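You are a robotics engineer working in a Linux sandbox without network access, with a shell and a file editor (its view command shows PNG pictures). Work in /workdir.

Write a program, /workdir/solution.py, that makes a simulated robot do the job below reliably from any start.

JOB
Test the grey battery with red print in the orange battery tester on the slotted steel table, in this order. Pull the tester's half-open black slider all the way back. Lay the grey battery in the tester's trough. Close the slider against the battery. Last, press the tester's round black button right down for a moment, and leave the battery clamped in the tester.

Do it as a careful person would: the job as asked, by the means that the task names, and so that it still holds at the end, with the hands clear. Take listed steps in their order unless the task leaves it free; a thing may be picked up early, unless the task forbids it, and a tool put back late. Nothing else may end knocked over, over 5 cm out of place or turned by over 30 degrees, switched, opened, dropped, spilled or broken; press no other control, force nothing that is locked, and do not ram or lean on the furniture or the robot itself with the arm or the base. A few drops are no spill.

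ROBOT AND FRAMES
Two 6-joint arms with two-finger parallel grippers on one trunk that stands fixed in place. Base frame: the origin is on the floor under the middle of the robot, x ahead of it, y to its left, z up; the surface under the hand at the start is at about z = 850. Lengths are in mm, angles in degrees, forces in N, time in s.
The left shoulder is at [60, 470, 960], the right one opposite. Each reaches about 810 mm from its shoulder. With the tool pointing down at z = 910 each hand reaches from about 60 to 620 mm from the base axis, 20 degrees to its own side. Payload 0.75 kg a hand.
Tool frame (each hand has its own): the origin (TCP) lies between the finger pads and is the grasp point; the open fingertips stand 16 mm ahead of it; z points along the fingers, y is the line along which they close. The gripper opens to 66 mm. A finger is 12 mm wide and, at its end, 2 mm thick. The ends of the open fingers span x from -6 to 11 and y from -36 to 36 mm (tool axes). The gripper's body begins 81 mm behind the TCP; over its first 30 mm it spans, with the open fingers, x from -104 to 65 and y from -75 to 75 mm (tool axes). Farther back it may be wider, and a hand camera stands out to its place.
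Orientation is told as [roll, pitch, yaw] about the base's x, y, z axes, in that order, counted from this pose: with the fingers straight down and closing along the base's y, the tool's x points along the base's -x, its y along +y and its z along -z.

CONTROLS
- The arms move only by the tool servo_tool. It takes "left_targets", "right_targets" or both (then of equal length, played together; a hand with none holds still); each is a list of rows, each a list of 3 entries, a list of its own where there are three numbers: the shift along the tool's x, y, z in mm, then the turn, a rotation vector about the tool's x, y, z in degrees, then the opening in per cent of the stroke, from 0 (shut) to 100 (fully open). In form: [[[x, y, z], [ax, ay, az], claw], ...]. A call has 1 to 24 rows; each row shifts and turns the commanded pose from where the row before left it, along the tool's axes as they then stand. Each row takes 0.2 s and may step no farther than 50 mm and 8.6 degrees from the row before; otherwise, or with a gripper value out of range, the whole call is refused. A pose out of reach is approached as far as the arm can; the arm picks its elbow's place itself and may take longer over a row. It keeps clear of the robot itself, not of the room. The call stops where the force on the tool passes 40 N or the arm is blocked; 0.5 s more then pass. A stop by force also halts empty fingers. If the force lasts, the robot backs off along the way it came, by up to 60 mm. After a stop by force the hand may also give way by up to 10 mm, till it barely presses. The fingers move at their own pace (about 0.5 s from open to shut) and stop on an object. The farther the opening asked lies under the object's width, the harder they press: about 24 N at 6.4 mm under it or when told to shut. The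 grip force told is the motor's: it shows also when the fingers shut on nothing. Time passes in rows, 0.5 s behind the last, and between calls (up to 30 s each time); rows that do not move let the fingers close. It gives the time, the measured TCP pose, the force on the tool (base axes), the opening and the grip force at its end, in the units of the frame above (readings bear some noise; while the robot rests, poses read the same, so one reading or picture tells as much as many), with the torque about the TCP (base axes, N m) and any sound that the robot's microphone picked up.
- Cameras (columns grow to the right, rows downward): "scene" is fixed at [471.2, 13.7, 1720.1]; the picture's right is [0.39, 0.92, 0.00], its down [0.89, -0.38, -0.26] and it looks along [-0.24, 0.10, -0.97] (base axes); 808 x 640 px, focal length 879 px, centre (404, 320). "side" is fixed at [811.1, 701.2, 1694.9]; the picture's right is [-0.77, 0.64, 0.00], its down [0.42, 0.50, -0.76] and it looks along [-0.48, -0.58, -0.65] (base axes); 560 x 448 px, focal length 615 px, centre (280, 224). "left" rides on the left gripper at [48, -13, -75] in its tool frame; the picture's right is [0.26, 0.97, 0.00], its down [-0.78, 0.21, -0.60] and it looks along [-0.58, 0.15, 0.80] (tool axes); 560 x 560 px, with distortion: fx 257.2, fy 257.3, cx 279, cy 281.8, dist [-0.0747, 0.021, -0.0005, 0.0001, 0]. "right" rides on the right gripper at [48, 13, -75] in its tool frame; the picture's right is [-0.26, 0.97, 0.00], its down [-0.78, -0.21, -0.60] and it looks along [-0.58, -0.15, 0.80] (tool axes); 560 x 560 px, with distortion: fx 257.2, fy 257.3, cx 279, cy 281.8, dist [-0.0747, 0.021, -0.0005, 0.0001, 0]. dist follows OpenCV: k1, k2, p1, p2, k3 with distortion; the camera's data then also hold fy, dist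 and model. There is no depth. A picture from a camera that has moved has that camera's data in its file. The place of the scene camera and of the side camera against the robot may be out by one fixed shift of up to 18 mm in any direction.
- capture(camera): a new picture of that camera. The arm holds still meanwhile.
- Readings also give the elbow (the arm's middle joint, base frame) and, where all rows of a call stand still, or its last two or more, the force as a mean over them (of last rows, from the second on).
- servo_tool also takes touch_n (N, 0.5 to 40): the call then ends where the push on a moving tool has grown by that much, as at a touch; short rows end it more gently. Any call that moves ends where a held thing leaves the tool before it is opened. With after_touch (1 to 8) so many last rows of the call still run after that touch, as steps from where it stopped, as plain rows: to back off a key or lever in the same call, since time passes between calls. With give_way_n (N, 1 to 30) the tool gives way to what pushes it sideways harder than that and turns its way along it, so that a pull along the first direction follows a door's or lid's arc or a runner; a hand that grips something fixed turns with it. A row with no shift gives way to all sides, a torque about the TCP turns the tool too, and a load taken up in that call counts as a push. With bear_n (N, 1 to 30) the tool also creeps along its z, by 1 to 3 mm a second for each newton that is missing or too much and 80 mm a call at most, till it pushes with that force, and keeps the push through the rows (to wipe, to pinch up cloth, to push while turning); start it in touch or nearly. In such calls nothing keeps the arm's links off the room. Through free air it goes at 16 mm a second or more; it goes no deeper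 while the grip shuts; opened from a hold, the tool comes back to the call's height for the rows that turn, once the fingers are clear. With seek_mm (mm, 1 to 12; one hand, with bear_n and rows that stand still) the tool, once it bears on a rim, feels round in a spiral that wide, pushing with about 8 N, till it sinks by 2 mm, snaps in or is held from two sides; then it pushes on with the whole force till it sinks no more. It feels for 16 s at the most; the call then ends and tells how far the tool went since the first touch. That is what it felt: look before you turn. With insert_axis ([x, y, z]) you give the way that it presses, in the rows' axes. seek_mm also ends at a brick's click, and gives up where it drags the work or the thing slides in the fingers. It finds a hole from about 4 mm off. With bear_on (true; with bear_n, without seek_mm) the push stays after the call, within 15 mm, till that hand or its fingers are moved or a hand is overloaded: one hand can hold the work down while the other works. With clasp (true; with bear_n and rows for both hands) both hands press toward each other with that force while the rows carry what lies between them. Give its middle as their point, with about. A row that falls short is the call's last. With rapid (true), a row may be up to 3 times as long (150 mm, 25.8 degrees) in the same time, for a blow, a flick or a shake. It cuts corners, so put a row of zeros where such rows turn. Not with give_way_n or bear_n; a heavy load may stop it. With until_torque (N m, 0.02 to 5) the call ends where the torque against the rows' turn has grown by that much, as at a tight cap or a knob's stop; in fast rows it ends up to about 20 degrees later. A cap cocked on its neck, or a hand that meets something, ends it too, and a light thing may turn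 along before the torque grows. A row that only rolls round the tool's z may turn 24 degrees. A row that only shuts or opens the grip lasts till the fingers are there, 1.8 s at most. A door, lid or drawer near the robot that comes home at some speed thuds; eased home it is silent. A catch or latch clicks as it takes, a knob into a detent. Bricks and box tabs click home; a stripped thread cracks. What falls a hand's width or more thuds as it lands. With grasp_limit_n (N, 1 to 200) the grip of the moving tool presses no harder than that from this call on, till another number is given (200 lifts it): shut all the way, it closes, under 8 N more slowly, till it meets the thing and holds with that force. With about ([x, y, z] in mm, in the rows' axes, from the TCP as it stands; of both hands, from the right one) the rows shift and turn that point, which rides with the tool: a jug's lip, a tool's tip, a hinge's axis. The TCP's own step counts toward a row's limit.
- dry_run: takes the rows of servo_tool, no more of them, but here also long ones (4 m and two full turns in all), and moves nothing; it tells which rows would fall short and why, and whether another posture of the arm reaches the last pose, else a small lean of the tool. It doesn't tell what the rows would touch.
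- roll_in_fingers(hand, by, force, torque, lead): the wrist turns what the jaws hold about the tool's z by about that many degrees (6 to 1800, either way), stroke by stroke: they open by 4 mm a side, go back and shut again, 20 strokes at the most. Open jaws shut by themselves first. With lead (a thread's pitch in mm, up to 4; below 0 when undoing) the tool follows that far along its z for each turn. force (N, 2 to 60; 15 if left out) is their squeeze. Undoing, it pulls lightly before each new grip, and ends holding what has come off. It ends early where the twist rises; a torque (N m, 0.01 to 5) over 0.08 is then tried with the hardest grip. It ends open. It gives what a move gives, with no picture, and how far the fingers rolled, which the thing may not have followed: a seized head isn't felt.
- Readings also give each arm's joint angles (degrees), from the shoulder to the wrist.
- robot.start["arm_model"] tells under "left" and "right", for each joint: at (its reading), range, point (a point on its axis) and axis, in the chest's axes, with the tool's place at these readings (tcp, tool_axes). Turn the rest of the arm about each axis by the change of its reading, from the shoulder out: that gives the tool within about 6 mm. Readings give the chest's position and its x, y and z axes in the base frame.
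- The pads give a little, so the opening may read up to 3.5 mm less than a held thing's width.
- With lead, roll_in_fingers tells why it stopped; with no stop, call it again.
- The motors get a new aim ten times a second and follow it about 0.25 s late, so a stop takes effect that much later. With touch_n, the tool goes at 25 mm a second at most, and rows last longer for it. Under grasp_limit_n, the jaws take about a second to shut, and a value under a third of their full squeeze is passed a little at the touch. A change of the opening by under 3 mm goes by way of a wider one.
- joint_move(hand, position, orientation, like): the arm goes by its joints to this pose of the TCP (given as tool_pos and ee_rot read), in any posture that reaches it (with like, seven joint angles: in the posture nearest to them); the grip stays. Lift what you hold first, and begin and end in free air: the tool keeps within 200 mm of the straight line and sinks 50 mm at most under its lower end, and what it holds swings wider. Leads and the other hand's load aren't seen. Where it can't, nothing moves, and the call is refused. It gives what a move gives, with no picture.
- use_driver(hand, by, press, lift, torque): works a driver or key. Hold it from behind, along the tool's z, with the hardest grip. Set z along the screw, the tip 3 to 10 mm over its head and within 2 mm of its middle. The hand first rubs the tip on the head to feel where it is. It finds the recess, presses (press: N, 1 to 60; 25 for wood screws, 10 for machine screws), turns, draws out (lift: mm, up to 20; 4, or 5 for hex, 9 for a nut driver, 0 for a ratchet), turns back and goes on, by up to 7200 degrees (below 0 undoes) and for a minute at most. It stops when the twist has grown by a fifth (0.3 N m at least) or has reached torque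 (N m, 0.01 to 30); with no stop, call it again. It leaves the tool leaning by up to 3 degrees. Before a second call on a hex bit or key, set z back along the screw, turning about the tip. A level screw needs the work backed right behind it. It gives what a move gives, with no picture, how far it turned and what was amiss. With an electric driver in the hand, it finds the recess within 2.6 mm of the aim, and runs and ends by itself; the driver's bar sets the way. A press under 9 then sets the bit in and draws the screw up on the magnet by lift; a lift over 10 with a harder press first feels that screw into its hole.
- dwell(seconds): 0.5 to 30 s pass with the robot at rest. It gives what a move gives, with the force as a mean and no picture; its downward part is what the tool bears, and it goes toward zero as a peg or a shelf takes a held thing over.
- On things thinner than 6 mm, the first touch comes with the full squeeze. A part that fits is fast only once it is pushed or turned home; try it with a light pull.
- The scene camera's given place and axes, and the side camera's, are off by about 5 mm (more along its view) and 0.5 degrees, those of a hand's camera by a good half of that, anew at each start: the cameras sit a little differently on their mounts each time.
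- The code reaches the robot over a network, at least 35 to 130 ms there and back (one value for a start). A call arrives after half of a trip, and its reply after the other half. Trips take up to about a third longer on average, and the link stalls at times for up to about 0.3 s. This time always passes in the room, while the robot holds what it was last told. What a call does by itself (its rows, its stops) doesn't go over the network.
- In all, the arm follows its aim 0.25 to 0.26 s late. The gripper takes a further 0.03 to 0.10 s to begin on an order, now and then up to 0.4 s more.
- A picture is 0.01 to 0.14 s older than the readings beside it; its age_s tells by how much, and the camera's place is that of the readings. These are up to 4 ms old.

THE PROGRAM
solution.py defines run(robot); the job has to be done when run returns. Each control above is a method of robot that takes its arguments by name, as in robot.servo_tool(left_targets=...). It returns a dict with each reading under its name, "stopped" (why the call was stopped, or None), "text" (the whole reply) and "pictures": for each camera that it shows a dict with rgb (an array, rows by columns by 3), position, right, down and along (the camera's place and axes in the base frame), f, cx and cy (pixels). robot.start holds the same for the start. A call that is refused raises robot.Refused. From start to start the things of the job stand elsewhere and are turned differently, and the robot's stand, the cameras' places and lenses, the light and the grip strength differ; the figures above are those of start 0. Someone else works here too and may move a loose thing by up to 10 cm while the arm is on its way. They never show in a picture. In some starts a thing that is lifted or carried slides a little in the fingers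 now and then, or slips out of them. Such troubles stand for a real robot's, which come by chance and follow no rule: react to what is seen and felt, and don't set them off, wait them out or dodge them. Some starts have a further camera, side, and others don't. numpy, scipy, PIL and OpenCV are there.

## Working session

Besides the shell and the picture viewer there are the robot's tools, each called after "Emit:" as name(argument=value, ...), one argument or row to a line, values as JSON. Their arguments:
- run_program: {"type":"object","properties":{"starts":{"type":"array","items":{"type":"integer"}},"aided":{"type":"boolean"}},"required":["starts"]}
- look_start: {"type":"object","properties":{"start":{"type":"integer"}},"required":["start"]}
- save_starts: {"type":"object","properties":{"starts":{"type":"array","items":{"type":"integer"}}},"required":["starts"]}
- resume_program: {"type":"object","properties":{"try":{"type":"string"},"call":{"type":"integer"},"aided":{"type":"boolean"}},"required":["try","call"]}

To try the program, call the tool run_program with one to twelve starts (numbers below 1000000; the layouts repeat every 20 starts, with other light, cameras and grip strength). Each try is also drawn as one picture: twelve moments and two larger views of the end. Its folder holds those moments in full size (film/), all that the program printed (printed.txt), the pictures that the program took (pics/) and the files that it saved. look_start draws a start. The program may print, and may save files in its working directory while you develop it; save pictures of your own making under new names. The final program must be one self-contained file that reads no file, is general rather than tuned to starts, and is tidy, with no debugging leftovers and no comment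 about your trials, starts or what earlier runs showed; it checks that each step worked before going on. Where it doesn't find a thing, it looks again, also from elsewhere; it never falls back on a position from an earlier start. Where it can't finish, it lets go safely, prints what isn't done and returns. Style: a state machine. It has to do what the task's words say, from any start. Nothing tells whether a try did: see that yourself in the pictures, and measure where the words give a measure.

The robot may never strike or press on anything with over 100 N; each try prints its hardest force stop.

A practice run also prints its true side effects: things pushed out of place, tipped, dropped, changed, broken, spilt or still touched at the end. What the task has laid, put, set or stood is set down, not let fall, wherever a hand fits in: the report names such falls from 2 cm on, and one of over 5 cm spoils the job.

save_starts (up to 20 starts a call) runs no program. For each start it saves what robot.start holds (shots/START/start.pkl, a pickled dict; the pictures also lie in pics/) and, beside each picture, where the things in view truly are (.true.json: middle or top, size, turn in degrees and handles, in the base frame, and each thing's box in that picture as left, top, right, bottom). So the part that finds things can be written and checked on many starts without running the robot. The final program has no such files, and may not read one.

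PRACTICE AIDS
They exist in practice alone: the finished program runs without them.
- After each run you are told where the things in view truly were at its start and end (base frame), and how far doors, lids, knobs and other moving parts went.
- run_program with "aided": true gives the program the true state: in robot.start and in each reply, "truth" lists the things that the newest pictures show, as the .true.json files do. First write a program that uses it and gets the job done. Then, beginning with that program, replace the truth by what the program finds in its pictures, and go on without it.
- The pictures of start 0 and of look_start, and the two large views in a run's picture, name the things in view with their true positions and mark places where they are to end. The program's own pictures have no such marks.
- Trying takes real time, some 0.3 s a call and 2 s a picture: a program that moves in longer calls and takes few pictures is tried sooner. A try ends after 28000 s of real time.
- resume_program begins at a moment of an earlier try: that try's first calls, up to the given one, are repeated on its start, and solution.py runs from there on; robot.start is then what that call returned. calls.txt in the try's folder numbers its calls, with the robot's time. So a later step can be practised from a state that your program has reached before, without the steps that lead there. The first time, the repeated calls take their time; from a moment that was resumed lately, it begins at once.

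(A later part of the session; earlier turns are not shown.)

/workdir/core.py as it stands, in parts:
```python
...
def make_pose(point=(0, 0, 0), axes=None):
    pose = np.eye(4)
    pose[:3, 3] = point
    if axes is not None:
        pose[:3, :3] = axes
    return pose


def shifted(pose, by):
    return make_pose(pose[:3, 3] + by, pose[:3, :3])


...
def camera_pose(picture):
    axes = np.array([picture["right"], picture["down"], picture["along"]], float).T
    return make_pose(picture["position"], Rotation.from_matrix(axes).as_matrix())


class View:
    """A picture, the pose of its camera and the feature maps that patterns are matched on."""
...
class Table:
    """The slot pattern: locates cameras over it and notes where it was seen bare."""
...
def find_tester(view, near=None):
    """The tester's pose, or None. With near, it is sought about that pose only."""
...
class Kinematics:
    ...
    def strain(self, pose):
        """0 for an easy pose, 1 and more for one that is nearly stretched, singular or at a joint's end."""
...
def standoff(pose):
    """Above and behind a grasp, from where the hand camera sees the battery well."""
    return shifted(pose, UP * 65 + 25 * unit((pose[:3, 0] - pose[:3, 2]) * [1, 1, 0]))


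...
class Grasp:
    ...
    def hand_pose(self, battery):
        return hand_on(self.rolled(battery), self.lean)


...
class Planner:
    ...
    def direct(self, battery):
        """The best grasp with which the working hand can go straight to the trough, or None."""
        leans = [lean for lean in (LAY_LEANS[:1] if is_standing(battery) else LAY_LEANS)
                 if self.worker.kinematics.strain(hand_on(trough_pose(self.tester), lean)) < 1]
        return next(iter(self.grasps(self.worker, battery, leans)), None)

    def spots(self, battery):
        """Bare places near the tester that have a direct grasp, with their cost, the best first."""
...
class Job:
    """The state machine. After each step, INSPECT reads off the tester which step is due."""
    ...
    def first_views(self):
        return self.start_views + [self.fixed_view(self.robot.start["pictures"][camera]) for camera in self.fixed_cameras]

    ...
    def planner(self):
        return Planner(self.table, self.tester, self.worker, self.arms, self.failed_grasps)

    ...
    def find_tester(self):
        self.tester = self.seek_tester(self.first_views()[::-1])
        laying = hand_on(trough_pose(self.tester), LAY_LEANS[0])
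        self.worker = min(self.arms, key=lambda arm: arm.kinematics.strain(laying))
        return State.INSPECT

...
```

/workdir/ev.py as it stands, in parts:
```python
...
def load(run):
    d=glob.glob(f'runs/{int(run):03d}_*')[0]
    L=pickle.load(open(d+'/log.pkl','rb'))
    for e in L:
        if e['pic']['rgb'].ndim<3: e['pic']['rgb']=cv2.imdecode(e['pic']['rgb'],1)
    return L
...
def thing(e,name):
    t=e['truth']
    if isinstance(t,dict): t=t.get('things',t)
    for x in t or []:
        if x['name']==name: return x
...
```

Emit:
run_program(
  starts=[0,3],
  aided=true,
)

```text
start 0: the program ran to its end; ended at 424 s after 301 calls; force stops 0; side effects: none; picture: runs/006_start0/film.png
truly, at the start (base frame, mm): tester contact slider middle [392.0, -55.0, 890.0], slid to 13.0 (shut 0.0, open 30.0); zinc carbon battery middle [454.0, 218.0, 875.0], turned -7.0 degrees; battery tester trough top [392.0, -17.0, 872.0], turned -90.0 degrees; battery test button middle [354.0, -65.0, 876.0], slid to -0.0 (shut 0.0, open 3.0); battery tester middle [380.0, -30.0, 874.0], turned -90.0 degrees; alkaline battery middle [543.0, 101.0, 879.0], turned -115.0 degrees; alkaline battery middle [543.0, 158.0, 879.0], turned -140.0 degrees; light meter switch middle [556.0, -282.0, 923.0], turned to -18.0 degrees (shut -18.0, open 18.0); rechargeable battery middle [595.0, 99.0, 879.0], turned -65.0 degrees; rechargeable battery middle [595.0, 156.0, 879.0], turned -90.0 degrees; battery tray middle [595.0, 130.0, 858.0], turned -88.0 degrees; light meter middle [595.0, -250.0, 878.0], turned -90.0 degrees; alkaline battery middle [647.0, 154.0, 879.0], turned -40.0 degrees; torch bulb middle [715.0, 30.0, 869.0], turned -90.0 degrees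; blackened torch bulb middle [715.0, -50.0, 869.0], turned -90.0 degrees; torch bulb middle [715.0, -10.0, 869.0], turned -90.0 degrees
truly, at the end (base frame, mm): tester contact slider middle [392.0, -76.0, 890.0], slid to 30.0 (shut 0.0, open 30.0); zinc carbon battery middle [376.0, 142.0, 875.0], turned -19.0 degrees; battery tester trough top [392.0, -21.0, 872.0], turned -90.0 degrees; battery test button middle [354.0, -69.0, 876.0], slid to -0.0 (shut 0.0, open 3.0); light meter switch middle [556.0, -282.0, 923.0], turned to -18.0 degrees (shut -18.0, open 18.0); light meter middle [595.0, -250.0, 878.0], turned -90.0 degrees; alkaline battery middle [543.0, 158.0, 879.0], turned -140.0 degrees; rechargeable battery middle [595.0, 156.0, 879.0], turned -90.0 degrees; alkaline battery middle [543.0, 101.0, 879.0], turned -115.0 degrees; battery tester middle [380.0, -34.0, 874.0], turned -90.0 degrees; battery tray middle [595.0, 130.0, 858.0], turned -88.0 degrees; rechargeable battery middle [595.0, 99.0, 879.0], turned -65.0 degrees; alkaline battery middle [647.0, 154.0, 879.0], turned -40.0 degrees
truly, parts that move: tester contact slider slides from 0 (shut) to 30 (open) mm: 13 at the start, 12.8 to 30 on the way, 30 at the end; battery test button slides from 0 (shut) to 3 (open) mm: -0 at the start, -0 to -0 on the way, -0 at the end; light meter switch turns from -18 (shut) to 18 (open) degrees: -18 at the start, -18 to -18 on the way, -18 at the end; limit switch roller lever turns from 0 (shut) to 9 (open) degrees: -0 at the start, -0 to -0 on the way, -0 at the end

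start 3: the program ran to its end; ended at 265 s after 186 calls; force stops 0; side effects: none; picture: runs/006_start3/film.png
truly, at the start (base frame, mm): tester contact slider middle [442.0, -55.0, 890.0], slid to 13.0 (shut 0.0, open 30.0); zinc carbon battery middle [322.0, 129.0, 875.0], turned 16.0 degrees; battery tester trough top [442.0, -17.0, 872.0], turned -90.0 degrees; battery test button middle [404.0, -65.0, 876.0], slid to -0.0 (shut 0.0, open 3.0); battery tester middle [430.0, -30.0, 874.0], turned -90.0 degrees; alkaline battery middle [593.0, 158.0, 879.0], turned -140.0 degrees; alkaline battery middle [593.0, 101.0, 879.0], turned -115.0 degrees; light meter switch middle [606.0, -282.0, 923.0], turned to -18.0 degrees (shut -18.0, open 18.0); rechargeable battery middle [645.0, 156.0, 879.0], turned -90.0 degrees; rechargeable battery middle [645.0, 99.0, 879.0], turned -65.0 degrees; battery tray middle [645.0, 130.0, 858.0], turned -88.0 degrees; light meter middle [645.0, -250.0, 878.0], turned -90.0 degrees; alkaline battery middle [697.0, 154.0, 879.0], turned -40.0 degrees
truly, at the end (base frame, mm): tester contact slider middle [441.0, -61.0, 890.0], slid to 0.0 (shut 0.0, open 30.0); zinc carbon battery middle [439.0, -29.0, 885.0], turned -180.0 degrees; battery tester trough top [440.0, -36.0, 872.0], turned -90.0 degrees; battery test button middle [403.0, -84.0, 876.0], slid to -0.0 (shut 0.0, open 3.0); light meter switch middle [606.0, -282.0, 923.0], turned to -18.0 degrees (shut -18.0, open 18.0); alkaline battery middle [593.0, 158.0, 879.0], turned -140.0 degrees; light meter middle [645.0, -250.0, 878.0], turned -90.0 degrees; battery tester middle [428.0, -49.0, 874.0], turned -90.0 degrees; alkaline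 battery middle [593.0, 101.0, 879.0], turned -115.0 degrees; rechargeable battery middle [645.0, 156.0, 879.0], turned -90.0 degrees
truly, parts that move: tester contact slider slides from 0 (shut) to 30 (open) mm: 13 at the start, -0 to 29.3 on the way, 0 at the end; battery test button slides from 0 (shut) to 3 (open) mm: -0 at the start, -0 to 3 on the way, -0 at the end; light meter switch turns from -18 (shut) to 18 (open) degrees: -18 at the start, -18 to -18 on the way, -18 at the end; black torch switch slides from 0 (shut) to 7 (open) mm: -0 at the start, -0 to -0 on the way, -0 at the end; sprung fixture plate slides from 0 (shut) to 4 (open) mm: -0 at the start, -0 to -0 on the way, -0 at the end
```

```bash
cd /workdir && grep -v '^$' runs/006_start0/printed.txt | grep -v 'look#\|  move\|  grip' | cut -c1-200 | head -70; echo ------; grep -v '^$' runs/006_start3/printed.txt | cut -c1-200 | head -75
```

```text
== find_tester
  > find_tester None [array([0.73, 0.17])]
  > find_tester (array([379.77, -26.84]), -0.0) [array([0.92, 0.54])]
== inspect
  > find_tester (array([379.69, -27.03]), -0.1) [array([0.93, 0.68])]
  > find_slider 12.755875 []
== open_slider
  > find_tester (array([379.56, -27.05]), 0.1) [array([0.86, 0.64])]
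== inspect
  > find_tester (array([379.3 , -30.76]), 0.2) [array([0.94, 0.69])]
  > find_slider 29.65 []
== find_battery
  > find_tester (array([379.77, -26.84]), -0.0) [array([0.92, 0.54])]
  > find_tester None [array([0.73, 0.17])]
  > find_battery (array([452.72, 219.67, 875.  ]), array([0., 0., 1.]), 0.91) [array([0.91, 0.37, 0.07, 0.15, 0.  , 0.91])]
  > find_battery None [array([0.68, 0.07, 0.06, 0.06, 0.  , 0.97])]
  > find_battery None [array([0.73, 0.29, 0.01, 0.06, 0.22, 0.8 ])]
  > find_battery (array([453.25, 240.9 , 875.  ]), array([0., 0., 1.]), 0.88) [array([0.88, 0.3 , 0.1 , 0.08, 0.  , 0.97])]
  > plan left 90 -33 0.96 [378.8  144.24 875.  ]
== pick
  > find_battery (array([453.13, 220.  , 875.  ]), array([0., 0., 1.]), 1.05) [array([1.05, 0.47, 0.11, 0.1 , 0.  , 0.95])]
  > find_battery (array([453.07, 220.  , 875.  ]), array([0., 0., 1.]), 1.08) [array([1.08, 0.47, 0.07, 0.07, 0.  , 0.95])]
== hand_over
  > find_held_battery (array([ 0.58,  0.  , -0.97]), 0.4) [array([1.25, 0.61, 0.05, 0.05, 0.  , 0.92])]
  > find_held_battery (array([ 0.7,  0. , -0.7]), -0.4) [array([1.2 , 0.57, 0.06, 0.05, 0.  , 0.91])]
  > find_held_battery (array([ 0.57,  0.  , -0.36]), -0.4) [array([1.24, 0.63, 0.08, 0.05, 0.  , 0.91])]
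  > find_held_battery (array([ 0.57,  0.  , -0.45]), -0.4) [array([1.28, 0.65, 0.07, 0.06, 0.  , 0.91])]
== find_battery
  > find_battery (array([378.55, 144.2 , 875.  ]), array([0., 0., 1.]), 1.26) [array([1.26, 0.73, 0.13, 0.15, 0.  , 0.96])]
  > plan right 35 33 0.7 None
== pick
  > find_battery (array([368.11, 154.15, 875.  ]), array([0., 0., 1.]), 1.27) [array([1.27, 0.66, 0.01, 0.03, 0.  , 0.91])]
  > plan left 90 -46 0.74 [378.8  144.24 875.  ]
== pick
  > find_battery (array([378.87, 144.18, 875.  ]), array([0., 0., 1.]), 1.11) [array([1.11, 0.58, 0.16, 0.13, 0.  , 0.96])]
  > find_battery (array([378.83, 144.03, 875.  ]), array([0., 0., 1.]), 1.08) [array([1.08, 0.54, 0.14, 0.09, 0.  , 0.96])]
== hand_over
  > find_held_battery (array([-1.  ,  0.  , -2.09]), 0.0) [array([1.2 , 0.57, 0.06, 0.06, 0.  , 0.94])]
  > find_held_battery (array([-1.12,  0.  , -2.09]), 0.4) [array([1.21, 0.58, 0.05, 0.05, 0.  , 0.94])]
  > find_held_battery (array([-1.12, -0.  , -2.09]), 0.4) [array([1.23, 0.6 , 0.07, 0.05, 0.  , 0.94])]
  > find_held_battery (array([-1.12,  0.  , -2.09]), 0.4) [array([1.27, 0.64, 0.08, 0.06, 0.  , 0.93])]
== find_battery
  > find_battery (array([377.87, 144.82, 875.  ]), array([0., 0., 1.]), 1.25) [array([1.25, 0.73, 0.14, 0.15, 0.  , 0.95])]
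  > plan right 35 33 0.7 None
== pick
  > find_battery (array([367.46, 154.83, 875.  ]), array([0., 0., 1.]), 1.28) [array([1.28, 0.67, 0.02, 0.03, 0.  , 0.92])]
  > plan left 90 -46 0.74 [378.8  144.24 875.  ]
== pick
  > find_battery (array([378.24, 144.83, 875.  ]), array([0., 0., 1.]), 1.1) [array([1.1 , 0.59, 0.18, 0.11, 0.  , 0.96])]
  > find_battery (array([378.18, 144.63, 875.  ]), array([0., 0., 1.]), 1.09) [array([1.09, 0.56, 0.15, 0.09, 0.  , 0.95])]
== hand_over
  > find_held_battery (array([ 2.35, -0.  , -0.21]), -0.4) [array([1.2 , 0.57, 0.07, 0.05, 0.  , 0.9 ])]
  > find_held_battery (array([2.17, 0.  , 0.04]), -0.4) [array([1.21, 0.58, 0.05, 0.06, 0.  , 0.9 ])]
  > find_held_battery (array([ 2.35, -0.  , -0.21]), -0.4) [array([1.23, 0.61, 0.07, 0.05, 0.  , 0.9 ])]
  > find_held_battery (array([ 2.17, -0.  ,  0.04]), -0.4) [array([1.26, 0.63, 0.06, 0.06, 0.  , 0.89])]
== find_battery
  > find_battery (array([378.15, 145.42, 875.  ]), array([0., 0., 1.]), 1.27) [array([1.27, 0.74, 0.13, 0.15, 0.  , 0.95])]
  > plan left 90 -46 0.7 [378.8  144.24 875.  ]
== pick
  > find_battery (array([378.39, 145.21, 875.  ]), array([0., 0., 1.]), 1.04) [array([1.04, 0.51, 0.14, 0.1 , 0.  , 0.95])]
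  > find_battery (array([378.54, 145.3 , 875.  ]), array([0., 0., 1.]), 1.09) [array([1.09, 0.56, 0.17, 0.09, 0.  , 0.96])]
== hand_over
  > find_held_battery (array([-0.77,  0.  , -1.78]), 0.0) [array([1.21, 0.58, 0.07, 0.05, 0.  , 0.93])]
  > find_held_battery (array([-0.77, -0.  , -1.78]), 0.0) [array([1.2 , 0.56, 0.06, 0.05, 0.  , 0.93])]
  > find_held_battery (array([-0.65,  0.  , -2.05]), -0.0) [array([1.23, 0.6 , 0.07, 0.06, 0.  , 0.93])]
  > find_held_battery (array([-0.67,  0.  , -2.02]), 0.0) [array([1.26, 0.64, 0.07, 0.06, 0.  , 0.92])]
== find_battery
  > find_battery (array([378.02, 145.83, 875.  ]), array([0., 0., 1.]), 1.27) [array([1.27, 0.74, 0.14, 0.14, 0.  , 0.96])]
  > plan left 90 -46 0.7 [378.8  144.24 875.  ]
== pick
------
   look#0 left ok=True jump [-0.85 -1.   -0.55] 2.1 shift [-0.85 -1.   -0.55] cal True ([322.0, 129.0, 875.0], 0)
   look#1 right ok=True jump [ 1.7  5.2 -1.3] 0.4 shift [ 1.7  5.2 -1.3] cal True ([322.0, 129.0, 875.0], 0)
== find_tester
  > find_tester (array([420.89, -38.36]), -0.1) [array([0.87, 0.43])]
== inspect
   move left to [ 314.  378. 1050.] by [ -6.8 229.4  -0.4] off [ 1.8 -1.5 -1. ] 0.5 F [12.2 -5.8  6.8] |15| w 66.1 q [ 21. -17. 110.  -1.  87.  -1.]
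   move right to [ 426. -101.  973.] by [109.9  57.4 -77. ] off [-1.   0.5  3.2] 0.3 F [-13.5 -10.   -1.7] |17| w 66.0 q [ 39.  24.  76.  17.  69. 125.]
   look#2 right ok=True jump [-1.12 -2.46  0.18] 0.3 shift [ 0.58  2.73 -1.12] cal True ([322.0, 129.0, 875.0], 0)
  > find_tester (array([431.25, -28.02]), -0.1) [array([0.93, 0.7 ])]
  > find_slider 12.842500000000001 []
== open_slider
   grip right (48.0,) -> 48.0 F [-15.7 -12.7  -4.9]
   move right to [444. -60. 932.] by [ 16.8  42.8 -38. ] off [-0.9 -1.2  3.4] 0.4 F [-17.4 -16.2  -4.1] |24| w 48.0 q [ 42.  35.  66.  16.  67. 127.]
   look#3 right ok=True jump [-0.09 -0.04  0.13] 0.0 shift [ 0.49  2.69 -0.99] cal True ([322.0, 129.0, 875.0], 0)
   move right to [444. -60. 932.] by [-0.7 -1.2  3.2] off [0.9 0.2 3.8] 0.5 F [13.5 13.6 -0.1] |19| w 48.0 q [ 42.  35.  66.  16.  68. 127.]
   look#4 right ok=True jump [ 0.26 -0.16 -0.04] 0.1 shift [ 0.75  2.53 -1.03] cal True ([322.0, 129.0, 875.0], 0)
   move right to [444. -60. 932.] by [0.5 0.3 3.8] off [1.4 1.9 3.9] 0.8 F [ 9.6 10.9 -1.8] |15| w 48.0 q [ 41.  35.  66.  16.  68. 127.]
   look#5 right ok=True jump [-0.32  0.18 -0.05] 0.1 shift [ 0.43  2.7  -1.08] cal True ([322.0, 129.0, 875.0], 0)
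   move right to [444. -60. 932.] by [1.6 1.6 3.9] off [-0.  -0.4  1.7] 0.2 F [21.3 16.6  0.5] |27| w 48.0 q [ 41.  35.  66.  16.  67. 127.]
   look#6 right ok=True jump [ 0.05 -0.2   0.16] 0.1 shift [ 0.48  2.51 -0.92] cal True ([322.0, 129.0, 875.0], 0)
  > find_tester (array([431.25, -27.95]), 0.4) [array([0.83, 0.63])]
   move right to [444. -60. 907.] by [ -0.1  -0.2 -23.4] off [0.4 0.4 2.5] 0.4 F [-1.4 -1.8  4. ] |5| w 48.0 q [ 41.  36.  69.  17.  64. 126.]
   look#7 right ok=True jump [ 0.06  0.04 -0.4 ] 0.1 shift [ 0.54  2.54 -1.33] cal True ([322.0, 129.0, 875.0], 0)
   move right to [444. -60. 907.] by [0.2 0.3 2.9] off [0.7 0.  1.3] 0.2 F [15.2 13.4 -2.3] |20| w 48.0 q [ 42.  36.  69.  17.  64. 126.]
   look#8 right ok=True jump [-0.06  0.11  0.17] 0.1 shift [ 0.48  2.65 -1.15] cal True ([322.0, 129.0, 875.0], 0)
   grip right (0, 14) -> 24.5 F [17.  14.8  0.5]
   move right to [444. -82. 907.] by [  1.6 -22.5   0.7] off [ 0.7 -0.8  0.9] 0.3 F [19.5 16.2  0.5] |25| w 24.5 q [ 40.  33.  74.  18.  62. 123.]
   grip right (44.0,) -> 44.3 F [ 0.  -0.1  0.8]
   move right to [443. -82. 965.] by [ 0.   0.  58.8] off [-0.4 -0.3 -1.3] 0.3 F [-2.3 -1.2 -9.8] |10| w 44.3 q [ 40.  30.  66.  16.  72. 126.]
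== inspect
   move right to [436. -90. 973.] by [-7.4 -8.8  6.7] off [-0.4  0.  -2.2] 0.2 F [19.3 15.8  4.1] |25| w 44.3 q [ 39.  27.  70.  16.  71. 126.]
   look#9 right ok=True jump [0.36 0.19 0.37] 0.1 shift [ 0.84  2.84 -0.79] cal True ([322.0, 129.0, 875.0], 0)
  > find_tester (array([431.13, -34.35]), -0.5) [array([0.93, 0.68])]
  > find_slider 28.35 []
== open_slider
   grip right (48.0,) -> 48.6 F [7.4 5.7 4.1]
   move right to [443. -82. 932.] by [  6.2   8.1 -43.9] off [-0.2  1.6  1. ] 0.5 F [-2.8 -3.2  3.1] |5| w 48.6 q [ 39.  31.  71.  17.  66. 125.]
   look#10 right ok=True jump [-0.28 -0.21 -0.19] 0.1 shift [ 0.56  2.63 -0.98] cal True ([322.0, 129.0, 875.0], 0)
  > find_tester (array([430.9 , -34.35]), -0.5) [array([0.86, 0.69])]
   move right to [443. -82. 907.] by [ -0.1   1.8 -23.8] off [-0.3 -1.9 -1. ] 0.3 F [4.2 1.8 6.1] |8| w 48.6 q [ 40.  32.  74.  17.  62. 124.]
   look#11 right ok=True jump [-0.04 -0.17  0.15] 0.1 shift [ 0.52  2.46 -0.83] cal True ([322.0, 129.0, 875.0], 0)
   move right to [443. -82. 907.] by [-0.2 -1.6 -1.1] off [1.  0.6 2.4] 0.3 F [4.9 3.9 6. ] |9| w 48.6 q [ 40.  33.  74.  17.  62. 124.]
   look#12 right ok=True jump [ 0.    0.19 -0.01] 0.0 shift [ 0.52  2.65 -0.83] cal True ([322.0, 129.0, 875.0], 0)
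   move right to [443. -82. 907.] by [1.  0.4 2.4] off [ 0.   0.6 -2. ] 0.3 F [-4.7 -2.  -8.6] |10| w 48.6 q [ 40.  32.  74.  18.  62. 123.]
   look#13 right ok=True jump [0.37 0.07 0.44] 0.1 shift [ 0.89  2.72 -0.4 ] cal True ([322.0, 129.0, 875.0], 0)
   move right to [443. -82. 907.] by [-0.3  0.6 -2.4] off [-0.3 -0.5 -4.1] 0.5 F [ -9.5 -10.2   0.8] |14| w 48.6 q [ 40.  32.  74.  17.  62. 123.]
   look#14 right ok=True jump [-0.33 -0.17 -0.55] 0.1 shift [ 0.56  2.55 -0.95] cal True ([322.0, 129.0, 875.0], 0)
   move right to [443. -82. 907.] by [ 0.  -0.3 -3.5] off [1.4 1.1 3. ] 0.2 F [5.6 2.5 5.8] |8| w 48.6 q [ 40.  32.  75.  17.  61. 123.]
   look#15 right ok=True jump [ 0.07 -0.01  0.01] 0.1 shift [ 0.63  2.54 -0.94] cal True ([322.0, 129.0, 875.0], 0)
   move right to [443. -82. 907.] by [1.4 1.1 3. ] off [1.4 1.  3.3] 0.5 F [-17.8 -13.1  -2.3] |22| w 48.6 q [ 40.  33.  74.  17.  62. 123.]
   look#16 right ok=True jump [ 0.08 -0.03  0.06] 0.0 shift [ 0.7   2.51 -0.88] cal True ([322.0, 129.0, 875.0], 0)
   move right to [443. -82. 907.] by [1.2 1.  3.2] off [-0.9 -0.3 -1.4] 0.4 F [-3.9 -2.6 -9.1] |10| w 48.6 q [ 40.  33.  74.  17.  62. 124.]
   look#17 right ok=True jump [-0.07  0.11  0.03] 0.1 shift [ 0.63  2.62 -0.85] cal True ([322.0, 129.0, 875.0], 0)
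   grip right (0, 14) -> 24.2 F [ 3.5  2.7 -0.6]
   move right to [443. -89. 907.] by [-1.2 -7.3 -2.6] off [ 0.1 -2.3 -2.2] 0.3 F [10.7 10.2  0.2] |15| w 24.3 q [ 39.  32.  75.  18.  62. 123.]
   grip right (44.0,) -> 44.3 F [ 0.  -0.1  0. ]
   move right to [443. -87. 965.] by [ 0.   0.  55.7] off [0.5 3.3 2.9] 0.8 F [-2.6 -2.1 -9.4] |10| w 44.3 q [ 39.  29.  69.  17.  71. 125.]
== inspect
   move right to [436. -97. 973.] by [-7.1 -6.7 10.9] off [-0.3 -0.  -3.4] 0.2 F [19.3 14.9  3. ] |25| w 44.3 q [ 39.  26.  71.  16.  71. 126.]
   look#18 right ok=True jump [ 0.11  0.28 -0.07] 0.1 shift [ 0.74  2.9  -0.91] cal True ([322.0, 129.0, 875.0], 0)
  > find_tester (array([430.8, -39.2]), 0.3) [array([0.93, 0.68])]
  > find_slider 28.35 []
== open_slider
   grip right (48.0,) -> 48.4 F [8.4 5.4 3.4]
   move right to [444. -87. 932.] by [  7.6   9.6 -44.2] off [2.2 0.4 1.4] 0.8 F [0.5 0.3 4.5] |5| w 48.4 q [ 39.  31.  72.  17.  66. 123.]
   look#19 right ok=True jump [ 0.02 -0.21 -0.21] 0.1 shift [ 0.75  2.69 -1.12] cal True ([322.0, 129.0, 875.0], 0)
  > find_tester (array([430.57, -39.23]), 0.3) [array([0.87, 0.69])]
   move right to [444. -87. 907.] by [  2.    0.4 -23.4] off [ 1.7 -0.1 -1.9] 0.4 F [3.3 3.  6.8] |8| w 48.4 q [ 39.  32.  75.  18.  63. 122.]
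   look#20 right ok=True jump [-0.01 -0.   -0.06] 0.1 shift [ 0.74  2.69 -1.19] cal True ([322.0, 129.0, 875.0], 0)
   move right to [444. -87. 907.] by [ 1.6 -0.1 -1.9] off [1.4 0.7 1.4] 0.2 F [3.6 2.  6.2] |7| w 48.4 q [ 39.  32.  75.  18.  62. 122.]
   look#21 right ok=True jump [-0.   -0.22  0.28] 0.1 shift [ 0.74  2.47 -0.91] cal True ([322.0, 129.0, 875.0], 0)
   move right to [444. -87. 907.] by [1.4 0.9 1.1] off [-0.5  1.1  3.2] 0.4 F [-17.  -13.4  -2.2] |22| w 48.4 q [ 39.  32.  75.  18.  62. 122.]
   look#22 right ok=True jump [-0.09  0.14 -0.2 ] 0.1 shift [ 0.65  2.6  -1.1 ] cal True ([322.0, 129.0, 875.0], 0)
   move right to [444. -87. 907.] by [-0.5  0.9  3.4] off [-0.9  1.   1.3] 0.4 F [18.1 12.9 -1.8] |22| w 48.4 q [ 39.  32.  75.  18.  62. 122.]
   look#23 right ok=True jump [0.03 0.14 0.25] 0.1 shift [ 0.68  2.74 -0.86] cal True ([322.0, 129.0, 875.0], 0)
```

```bash
cd /workdir && cat > t3.py <<'E'
from ev import *
L=load(6) if 0 else None
import pickle
L=pickle.load(open('runs/006_start3/log.pkl','rb'))
for i,e in enumerate(L):
    s=thing(e,'tester contact slider'); t=thing(e,'battery tester'); b=thing(e,'zinc carbon battery')
    print(i,e['by'][-2:],s and s['now'],t and (t['centre'],t['yaw'],t['tilt']), b and b['centre'])
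E
python3 t3.py | awk 'NR>2' | cut -c1-150; grep -v '^$' runs/006_start3/printed.txt | grep -v 'look#\|  move\|  grip' | cut -c1-200 | tail -n +14
```

```text
2 ['inspect', 'view_tester'] 13.0 ([430.0, -30.0, 874.0], -90.0, 0) [322.0, 129.0, 875.0]
3 ['slide', 'settle'] 13.0 ([430.0, -30.0, 874.0], -90.0, 0) [322.0, 129.0, 875.0]
4 ['slide', 'settle'] 13.0 ([430.0, -30.0, 874.0], -90.0, 0) [322.0, 129.0, 875.0]
5 ['slide', 'settle'] 13.0 ([430.0, -30.0, 874.0], -90.0, 0) [322.0, 129.0, 875.0]
6 ['slide', 'settle'] 13.0 ([430.0, -30.0, 874.0], -90.0, 0) [322.0, 129.0, 875.0]
7 ['slide', 'settle'] 13.0 ([430.0, -30.0, 874.0], -90.0, 0) [322.0, 129.0, 875.0]
8 ['slide', 'settle'] 13.0 ([430.0, -30.0, 874.0], -90.0, 0) [322.0, 129.0, 875.0]
9 ['inspect', 'view_tester'] 28.7 ([430.0, -36.0, 874.0], -90.0, 0) [322.0, 129.0, 875.0]
10 ['slide', 'settle'] 28.7 ([430.0, -36.0, 874.0], -90.0, 0) [322.0, 129.0, 875.0]
11 ['slide', 'settle'] 28.7 ([430.0, -36.0, 874.0], -90.0, 0) [322.0, 129.0, 875.0]
12 ['slide', 'settle'] 28.7 ([430.0, -36.0, 874.0], -90.0, 0) [322.0, 129.0, 875.0]
13 ['slide', 'settle'] 28.7 ([430.0, -36.0, 874.0], -90.0, 0) [322.0, 129.0, 875.0]
14 ['slide', 'settle'] 28.7 ([430.0, -36.0, 874.0], -90.0, 0) [322.0, 129.0, 875.0]
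15 ['slide', 'settle'] 28.7 ([430.0, -36.0, 874.0], -90.0, 0) [322.0, 129.0, 875.0]
16 ['slide', 'settle'] 28.7 ([430.0, -36.0, 874.0], -90.0, 0) [322.0, 129.0, 875.0]
17 ['slide', 'settle'] 28.7 ([430.0, -36.0, 874.0], -90.0, 0) [322.0, 129.0, 875.0]
18 ['inspect', 'view_tester'] 28.6 ([429.0, -41.0, 874.0], -90.0, 0) [322.0, 129.0, 875.0]
19 ['slide', 'settle'] 28.6 ([429.0, -41.0, 874.0], -90.0, 0) [322.0, 129.0, 875.0]
20 ['slide', 'settle'] 28.6 ([429.0, -41.0, 874.0], -90.0, 0) [322.0, 129.0, 875.0]
21 ['slide', 'settle'] 28.6 ([429.0, -41.0, 874.0], -90.0, 0) [322.0, 129.0, 875.0]
22 ['slide', 'settle'] 28.6 ([429.0, -41.0, 874.0], -90.0, 0) [322.0, 129.0, 875.0]
23 ['slide', 'settle'] 28.6 ([429.0, -41.0, 874.0], -90.0, 0) [322.0, 129.0, 875.0]
24 ['inspect', 'view_tester'] 28.8 ([429.0, -47.0, 874.0], -89.0, 0) [322.0, 129.0, 875.0]
25 ['slide', 'settle'] 28.8 ([429.0, -47.0, 874.0], -89.0, 0) [322.0, 129.0, 875.0]
26 ['slide', 'settle'] 28.8 ([429.0, -47.0, 874.0], -89.0, 0) [322.0, 129.0, 875.0]
27 ['slide', 'settle'] 28.8 ([429.0, -47.0, 874.0], -89.0, 0) [322.0, 129.0, 875.0]
28 ['inspect', 'view_tester'] 29.2 ([428.0, -52.0, 874.0], -89.0, 0) [322.0, 129.0, 875.0]
29 ['inspect', 'view_tester'] 29.2 ([428.0, -52.0, 874.0], -89.0, 0) [322.0, 129.0, 875.0]
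30 ['search_views', 'view_of'] 29.2 ([428.0, -52.0, 874.0], -89.0, 0) [322.0, 129.0, 875.0]
31 ['search_views', 'view_of'] 29.2 ([428.0, -52.0, 874.0], -89.0, 0) [322.0, 129.0, 875.0]
32 ['search_views', 'view_of'] 29.2 ([428.0, -52.0, 874.0], -89.0, 0) [322.0, 129.0, 875.0]
33 ['search_views', 'view_of'] 29.2 None [322.0, 129.0, 875.0]
34 ['search_views', 'view_of'] 29.2 ([428.0, -52.0, 874.0], -89.0, 0) [322.0, 129.0, 875.0]
35 ['search_views', 'view_of'] 29.2 ([428.0, -52.0, 874.0], -89.0, 0) [322.0, 129.0, 875.0]
36 ['g', 'pick'] 29.2 ([428.0, -52.0, 874.0], -89.0, 0) [322.0, 129.0, 875.0]
37 ['pick', 'settle'] 29.2 ([428.0, -52.0, 874.0], -89.0, 0) [322.0, 129.0, 875.0]
38 ['pick', 'settle'] 29.2 ([428.0, -52.0, 874.0], -89.0, 0) [322.0, 129.0, 875.0]
39 ['pick', 'settle'] 29.2 ([428.0, -52.0, 874.0], -89.0, 0) [322.0, 129.0, 875.0]
40 ['pick', 'settle'] 29.2 ([428.0, -52.0, 874.0], -89.0, 0) [322.0, 129.0, 875.0]
41 ['hand_over', 'stand_down'] 29.2 ([428.0, -52.0, 874.0], -89.0, 0) [323.0, 129.0, 926.0]
42 ['stand_down', 'hover'] 29.2 ([428.0, -52.0, 874.0], -89.0, 0) [374.0, 146.0, 933.0]
43 ['hover', 'settle'] 29.2 ([428.0, -52.0, 874.0], -89.0, 0) [374.0, 146.0, 909.0]
44 ['hover', 'settle'] 29.2 ([428.0, -52.0, 874.0], -89.0, 0) [375.0, 148.0, 884.0]
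45 ['search_views', 'view_of'] 29.2 ([428.0, -52.0, 874.0], -89.0, 0) [376.0, 147.0, 875.0]
46 ['g', 'pick'] 29.2 ([428.0, -52.0, 874.0], -89.0, 0) [376.0, 147.0, 875.0]
47 ['pick', 'settle'] 29.2 ([428.0, -52.0, 874.0], -89.0, 0) [376.0, 147.0, 875.0]
48 ['pick', 'settle'] 29.2 ([428.0, -52.0, 874.0], -89.0, 0) [376.0, 147.0, 875.0]
49 ['pick', 'settle'] 29.2 ([428.0, -52.0, 874.0], -89.0, 0) [376.0, 147.0, 875.0]
50 ['lay', 'view_tester'] 29.2 ([428.0, -52.0, 874.0], -89.0, 0) [431.0, -109.0, 967.0]
51 ['lay', 'hover'] 29.2 ([428.0, -52.0, 874.0], -89.0, 0) [439.0, -40.0, 960.0]
52 ['hover', 'settle'] 29.2 ([428.0, -52.0, 874.0], -89.0, 0) [440.0, -41.0, 921.0]
53 ['hover', 'settle'] 29.2 ([428.0, -52.0, 874.0], -89.0, 0) [440.0, -43.0, 900.0]
54 ['hover', 'settle'] 29.2 ([428.0, -52.0, 874.0], -89.0, 0) [439.0, -42.0, 898.0]
55 ['hover', 'settle'] 29.2 ([428.0, -52.0, 874.0], -89.0, 0) [439.0, -41.0, 899.0]
56 ['hover', 'settle'] 29.2 ([428.0, -52.0, 874.0], -89.0, 0) [441.0, -45.0, 899.0]
57 ['inspect', 'view_tester'] 29.2 ([428.0, -52.0, 874.0], -89.0, 0) [439.0, -39.0, 885.0]
58 ['slide', 'settle'] 29.2 ([428.0, -52.0, 874.0], -89.0, 0) [439.0, -39.0, 885.0]
59 ['slide', 'settle'] 29.2 ([428.0, -52.0, 874.0], -89.0, 0) [439.0, -39.0, 885.0]
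60 ['slide', 'settle'] 29.2 ([428.0, -52.0, 874.0], -89.0, 0) [439.0, -39.0, 885.0]
61 ['slide', 'settle'] 29.2 ([428.0, -52.0, 874.0], -89.0, 0) [439.0, -39.0, 885.0]
62 ['inspect', 'view_tester'] -0.0 ([428.0, -49.0, 874.0], -90.0, 0) [439.0, -29.0, 885.0]
63 ['press', 'settle'] -0.0 ([428.0, -49.0, 874.0], -90.0, 0) [439.0, -29.0, 885.0]
64 ['press', 'settle'] -0.0 ([428.0, -49.0, 874.0], -90.0, 0) [439.0, -29.0, 885.0]
65 ['inspect', 'view_tester'] 0.0 ([428.0, -49.0, 874.0], -90.0, 0) [439.0, -29.0, 885.0]
  > find_tester (array([430.8, -39.2]), 0.3) [array([0.93, 0.68])]
  > find_slider 28.35 []
== open_slider
  > find_tester (array([430.57, -39.23]), 0.3) [array([0.87, 0.69])]
== inspect
  > find_tester (array([430.06, -44.48]), 1.0) [array([0.92, 0.68])]
  > find_slider 28.563375 []
== open_slider
  > find_tester (array([429.89, -44.48]), 1.0) [array([0.88, 0.69])]
== inspect
  > find_tester (array([429.21, -49.61]), 1.0) [array([0.92, 0.66])]
  > find_slider 28.913375000000002 []
== find_battery
  > find_tester (array([421.42, -38.02]), 0.3) [array([0.92, 0.47])]
  > find_tester (array([420.89, -38.36]), -0.1) [array([0.87, 0.43])]
  > find_battery None [array([0.7 , 0.18, 0.17, 0.13, 0.01, 0.97])]
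  > find_battery None [array([0.74, 0.29, 0.3 , 0.04, 0.05, 0.96])]
  > find_battery (array([762.5 ,   7.26, 863.  ]), array([-0.08,  1.  ,  0.  ]), 0.81) [array([0.81, 0.32, 0.19, 0.03, 0.14, 0.98])]
  > find_battery None [array([0.78, 0.42, 0.25, 0.06, 0.1 , 0.81])]
Could not find the battery: no hand can get at the battery.
== recover
== inspect
  > find_tester (array([429.32, -49.6 ]), 1.0) [array([0.92, 0.69])]
  > find_slider 28.894125 []
== find_battery
  > find_battery None [array([0.72, 0.33, 0.01, 0.04, 0.29, 0.75])]
  > find_tester (array([419.4 , -59.91]), 1.0) [array([0.93, 0.46])]
  > find_battery None [array([0.66, 0.03, 0.02, 0.04, 0.01, 0.97])]
  > find_tester (array([418.82, -59.95]), 1.0) [array([0.85, 0.44])]
  > find_battery None [array([0.82, 0.5 , 0.27, 0.07, 0.09, 0.73])]
  > find_battery None [array([0.71, 0.17, 0.1 , 0.03, 0.02, 0.94])]
  > find_battery None [array([0.75, 0.32, 0.31, 0.05, 0.04, 0.93])]
  > find_battery None []
  > find_battery None [array([0.62, 0.14, 0.06, 0.07, 0.01, 0.81])]
  > find_battery (array([323.39, 130.59, 875.  ]), array([0., 0., 1.]), 1.22) [array([1.22, 0.62, 0.1 , 0.09, 0.  , 0.98])]
  > plan left 90 -32 0.99 [375.89 149.51 875.  ]
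== pick
  > find_battery (array([323.45, 130.47, 875.  ]), array([0., 0., 1.]), 0.99) [array([0.99, 0.37, 0.06, 0.05, 0.  , 0.97])]
  > find_battery (array([323.43, 130.53, 875.  ]), array([0., 0., 1.]), 1.03) [array([1.03, 0.42, 0.06, 0.04, 0.  , 0.97])]
== hand_over
  > find_held_battery (array([ -1.06,   0.  , -19.89]), -2.4) [array([1.08, 0.47, 0.1 , 0.05, 0.  , 0.98])]
  > find_held_battery (array([ -0.89,   0.  , -19.89]), -2.9) [array([1.1 , 0.5 , 0.12, 0.07, 0.  , 0.98])]
  > find_held_battery (array([ -1.33,   0.  , -19.89]), -1.8) [array([1.11, 0.52, 0.1 , 0.06, 0.  , 0.97])]
  > find_held_battery (array([ -1.3 ,   0.  , -19.89]), -2.0) [array([1.13, 0.54, 0.1 , 0.08, 0.  , 0.98])]
== find_battery
  > find_battery (array([376.44, 148.28, 875.  ]), array([0., 0., 1.]), 1.21) [array([1.21, 0.63, 0.09, 0.12, 0.  , 0.98])]
  > plan right 35 93 0.73 None
== pick
  > find_battery (array([376.83, 147.93, 875.  ]), array([0., 0., 1.]), 1.17) [array([1.17, 0.58, 0.03, 0.05, 0.  , 0.96])]
  > find_battery (array([376.74, 148.  , 875.  ]), array([0., 0., 1.]), 1.18) [array([1.18, 0.6 , 0.05, 0.07, 0.  , 0.96])]
== lay
  > find_tester (array([429.2 , -49.79]), 0.7) [array([0.61, 0.51])]
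  > find_held_battery (array([ 3.49, -0.  , -0.22]), -0.0) [array([1.18, 0.55, 0.02, 0.02, 0.01, 0.91])]
  > find_held_battery (array([1.12, 0.  , 0.43]), -3.6) [array([1.14, 0.73, 0.05, 0.29, 0.29, 0.91])]
  > find_held_battery (array([ 2.02, -0.  , -1.11]), 4.2) [array([1.12, 0.74, 0.05, 0.33, 0.29, 0.92])]
  > find_held_battery (array([ 4.22,  0.  , -0.52]), 1.2) [array([1.14, 0.7 , 0.02, 0.23, 0.3 , 0.93])]
== inspect
  > find_tester (array([429.3 , -49.64]), 1.0) [array([0.87, 0.67])]
  > find_slider 28.8075 []
  > find_laid_battery 6.928249999999991 [array([1.12, 0.95, 0.18, 0.45, 0.45, 0.89])]
== close_slider
  > find_tester (array([429.1 , -49.64]), 1.0) [array([0.79, 0.68])]
== inspect
  > find_tester (array([429.18, -47.14]), 0.3) [array([0.85, 0.67])]
  > find_slider -0.15749999999999997 []
  > find_laid_battery -0.27637500000000514 [array([1.25, 0.88, 0.12, 0.11, 0.45, 0.89])]
== press
  > find_tester (array([429.14, -47.21]), 0.3) [array([0.81, 0.69])]
== inspect
  > find_tester (array([429.28, -47.07]), 0.3) [array([0.85, 0.68])]
  > find_slider -0.24412499999999998 []
  > find_laid_battery -0.3217500000000051 [array([1.25, 0.89, 0.13, 0.11, 0.44, 0.9 ])]
== recover
The battery is tested and stays clamped in the tester.
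```

```bash
cd /workdir && cat > t4.py <<'E'
from ev import *
L=pickle.load(open('runs/006_start0/log.pkl','rb'))
import core
tb=Table(View(*(lambda p:(p,camera_pose(p)))(pickle.load(open('shots/0/start.pkl','rb'))['pictures']['scene'])))
class R: start=pickle.load(open('shots/0/start.pkl','rb'))
job=Job(R); job.find_tester(); job.slider=30; job.tester[1,3]-=4; job.first_views()
P=job.planner()
b=make_pose([454,218,875])
for c,s in P.spots(b)[:12]:
    g=P.direct(s); print(round(c,2),s[:3,3],round(g.cost,2),round(g.roll), round(job.worker.kinematics.strain(g.hand_pose(s)),2), round(job.worker.kinematics.strain(standoff(g.hand_pose(s))),2), [ (lambda g: g and round(float(g.cost),2))(P.direct(shifted(s,d))) for d in ([-10,10,0],[10,10,0],[10,-10,0],[-10,-10,0])])
k=job.worker.kinematics; print(k.upper_arm,k.forearm,k.hand,k.shoulder)
im=np.zeros((900,900,3),np.uint8)
for x,y in job.table.bare: cv2.circle(im,(int(450-y),int(900-x)),2,(255,255,255),-1)
cv2.imwrite('v/o.png',im)
E
python3 t4.py
```

```text
0.97 [379.79 144.16 875.  ] 0.7 32 0.55 0.4 [1.3, 1.4, 0.76, 0.66]
0.97 [429.79 144.15 875.  ] 0.78 39 0.68 0.51 [1.45, 1.3, 1.04, 0.92]
1.01 [304.79 169.16 875.  ] 0.62 99 0.44 0.29 [1.02, 0.77, 0.62, 0.76]
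1.02 [379.79 169.16 875.  ] 0.79 83 0.69 0.53 [0.81, 0.94, 1.15, 1.09]
1.06 [329.79 169.16 875.  ] 0.72 97 0.57 0.42 [0.8, 0.85, 0.95, 0.66]
1.06 [ 479.76 -105.86  875.  ] 0.25 91 0 0 [0.46, 0.2, 0.35, 0.31]
1.08 [404.79 169.15 875.  ] 0.91 42 0.81 0.61 [0.97, 0.98, 1.2, 1.14]
1.09 [354.78  94.16 875.  ] 0.7 22 0.07 0 [1.07, 0.98, 1.18, 1.9]
1.09 [404.79 144.15 875.  ] 0.87 31 0.72 0.57 [1.42, 1.41, 0.9, 0.79]
1.1 [454.79 169.15 875.  ] 0.98 58 0.98 0.87 [None, None, 1.03, 1.01]
1.14 [ 429.76 -155.85  875.  ] 0.2 80 0 0 [0.2, 0.2, 0.44, 0.2]
1.14 [354.79 169.16 875.  ] 0.87 85 0.77 0.59 [0.83, 0.78, 1.07, 0.97]
305.86305906597875 299.94395072412647 199.7168495652513 [  59.91 -470.01  960.  ]
```

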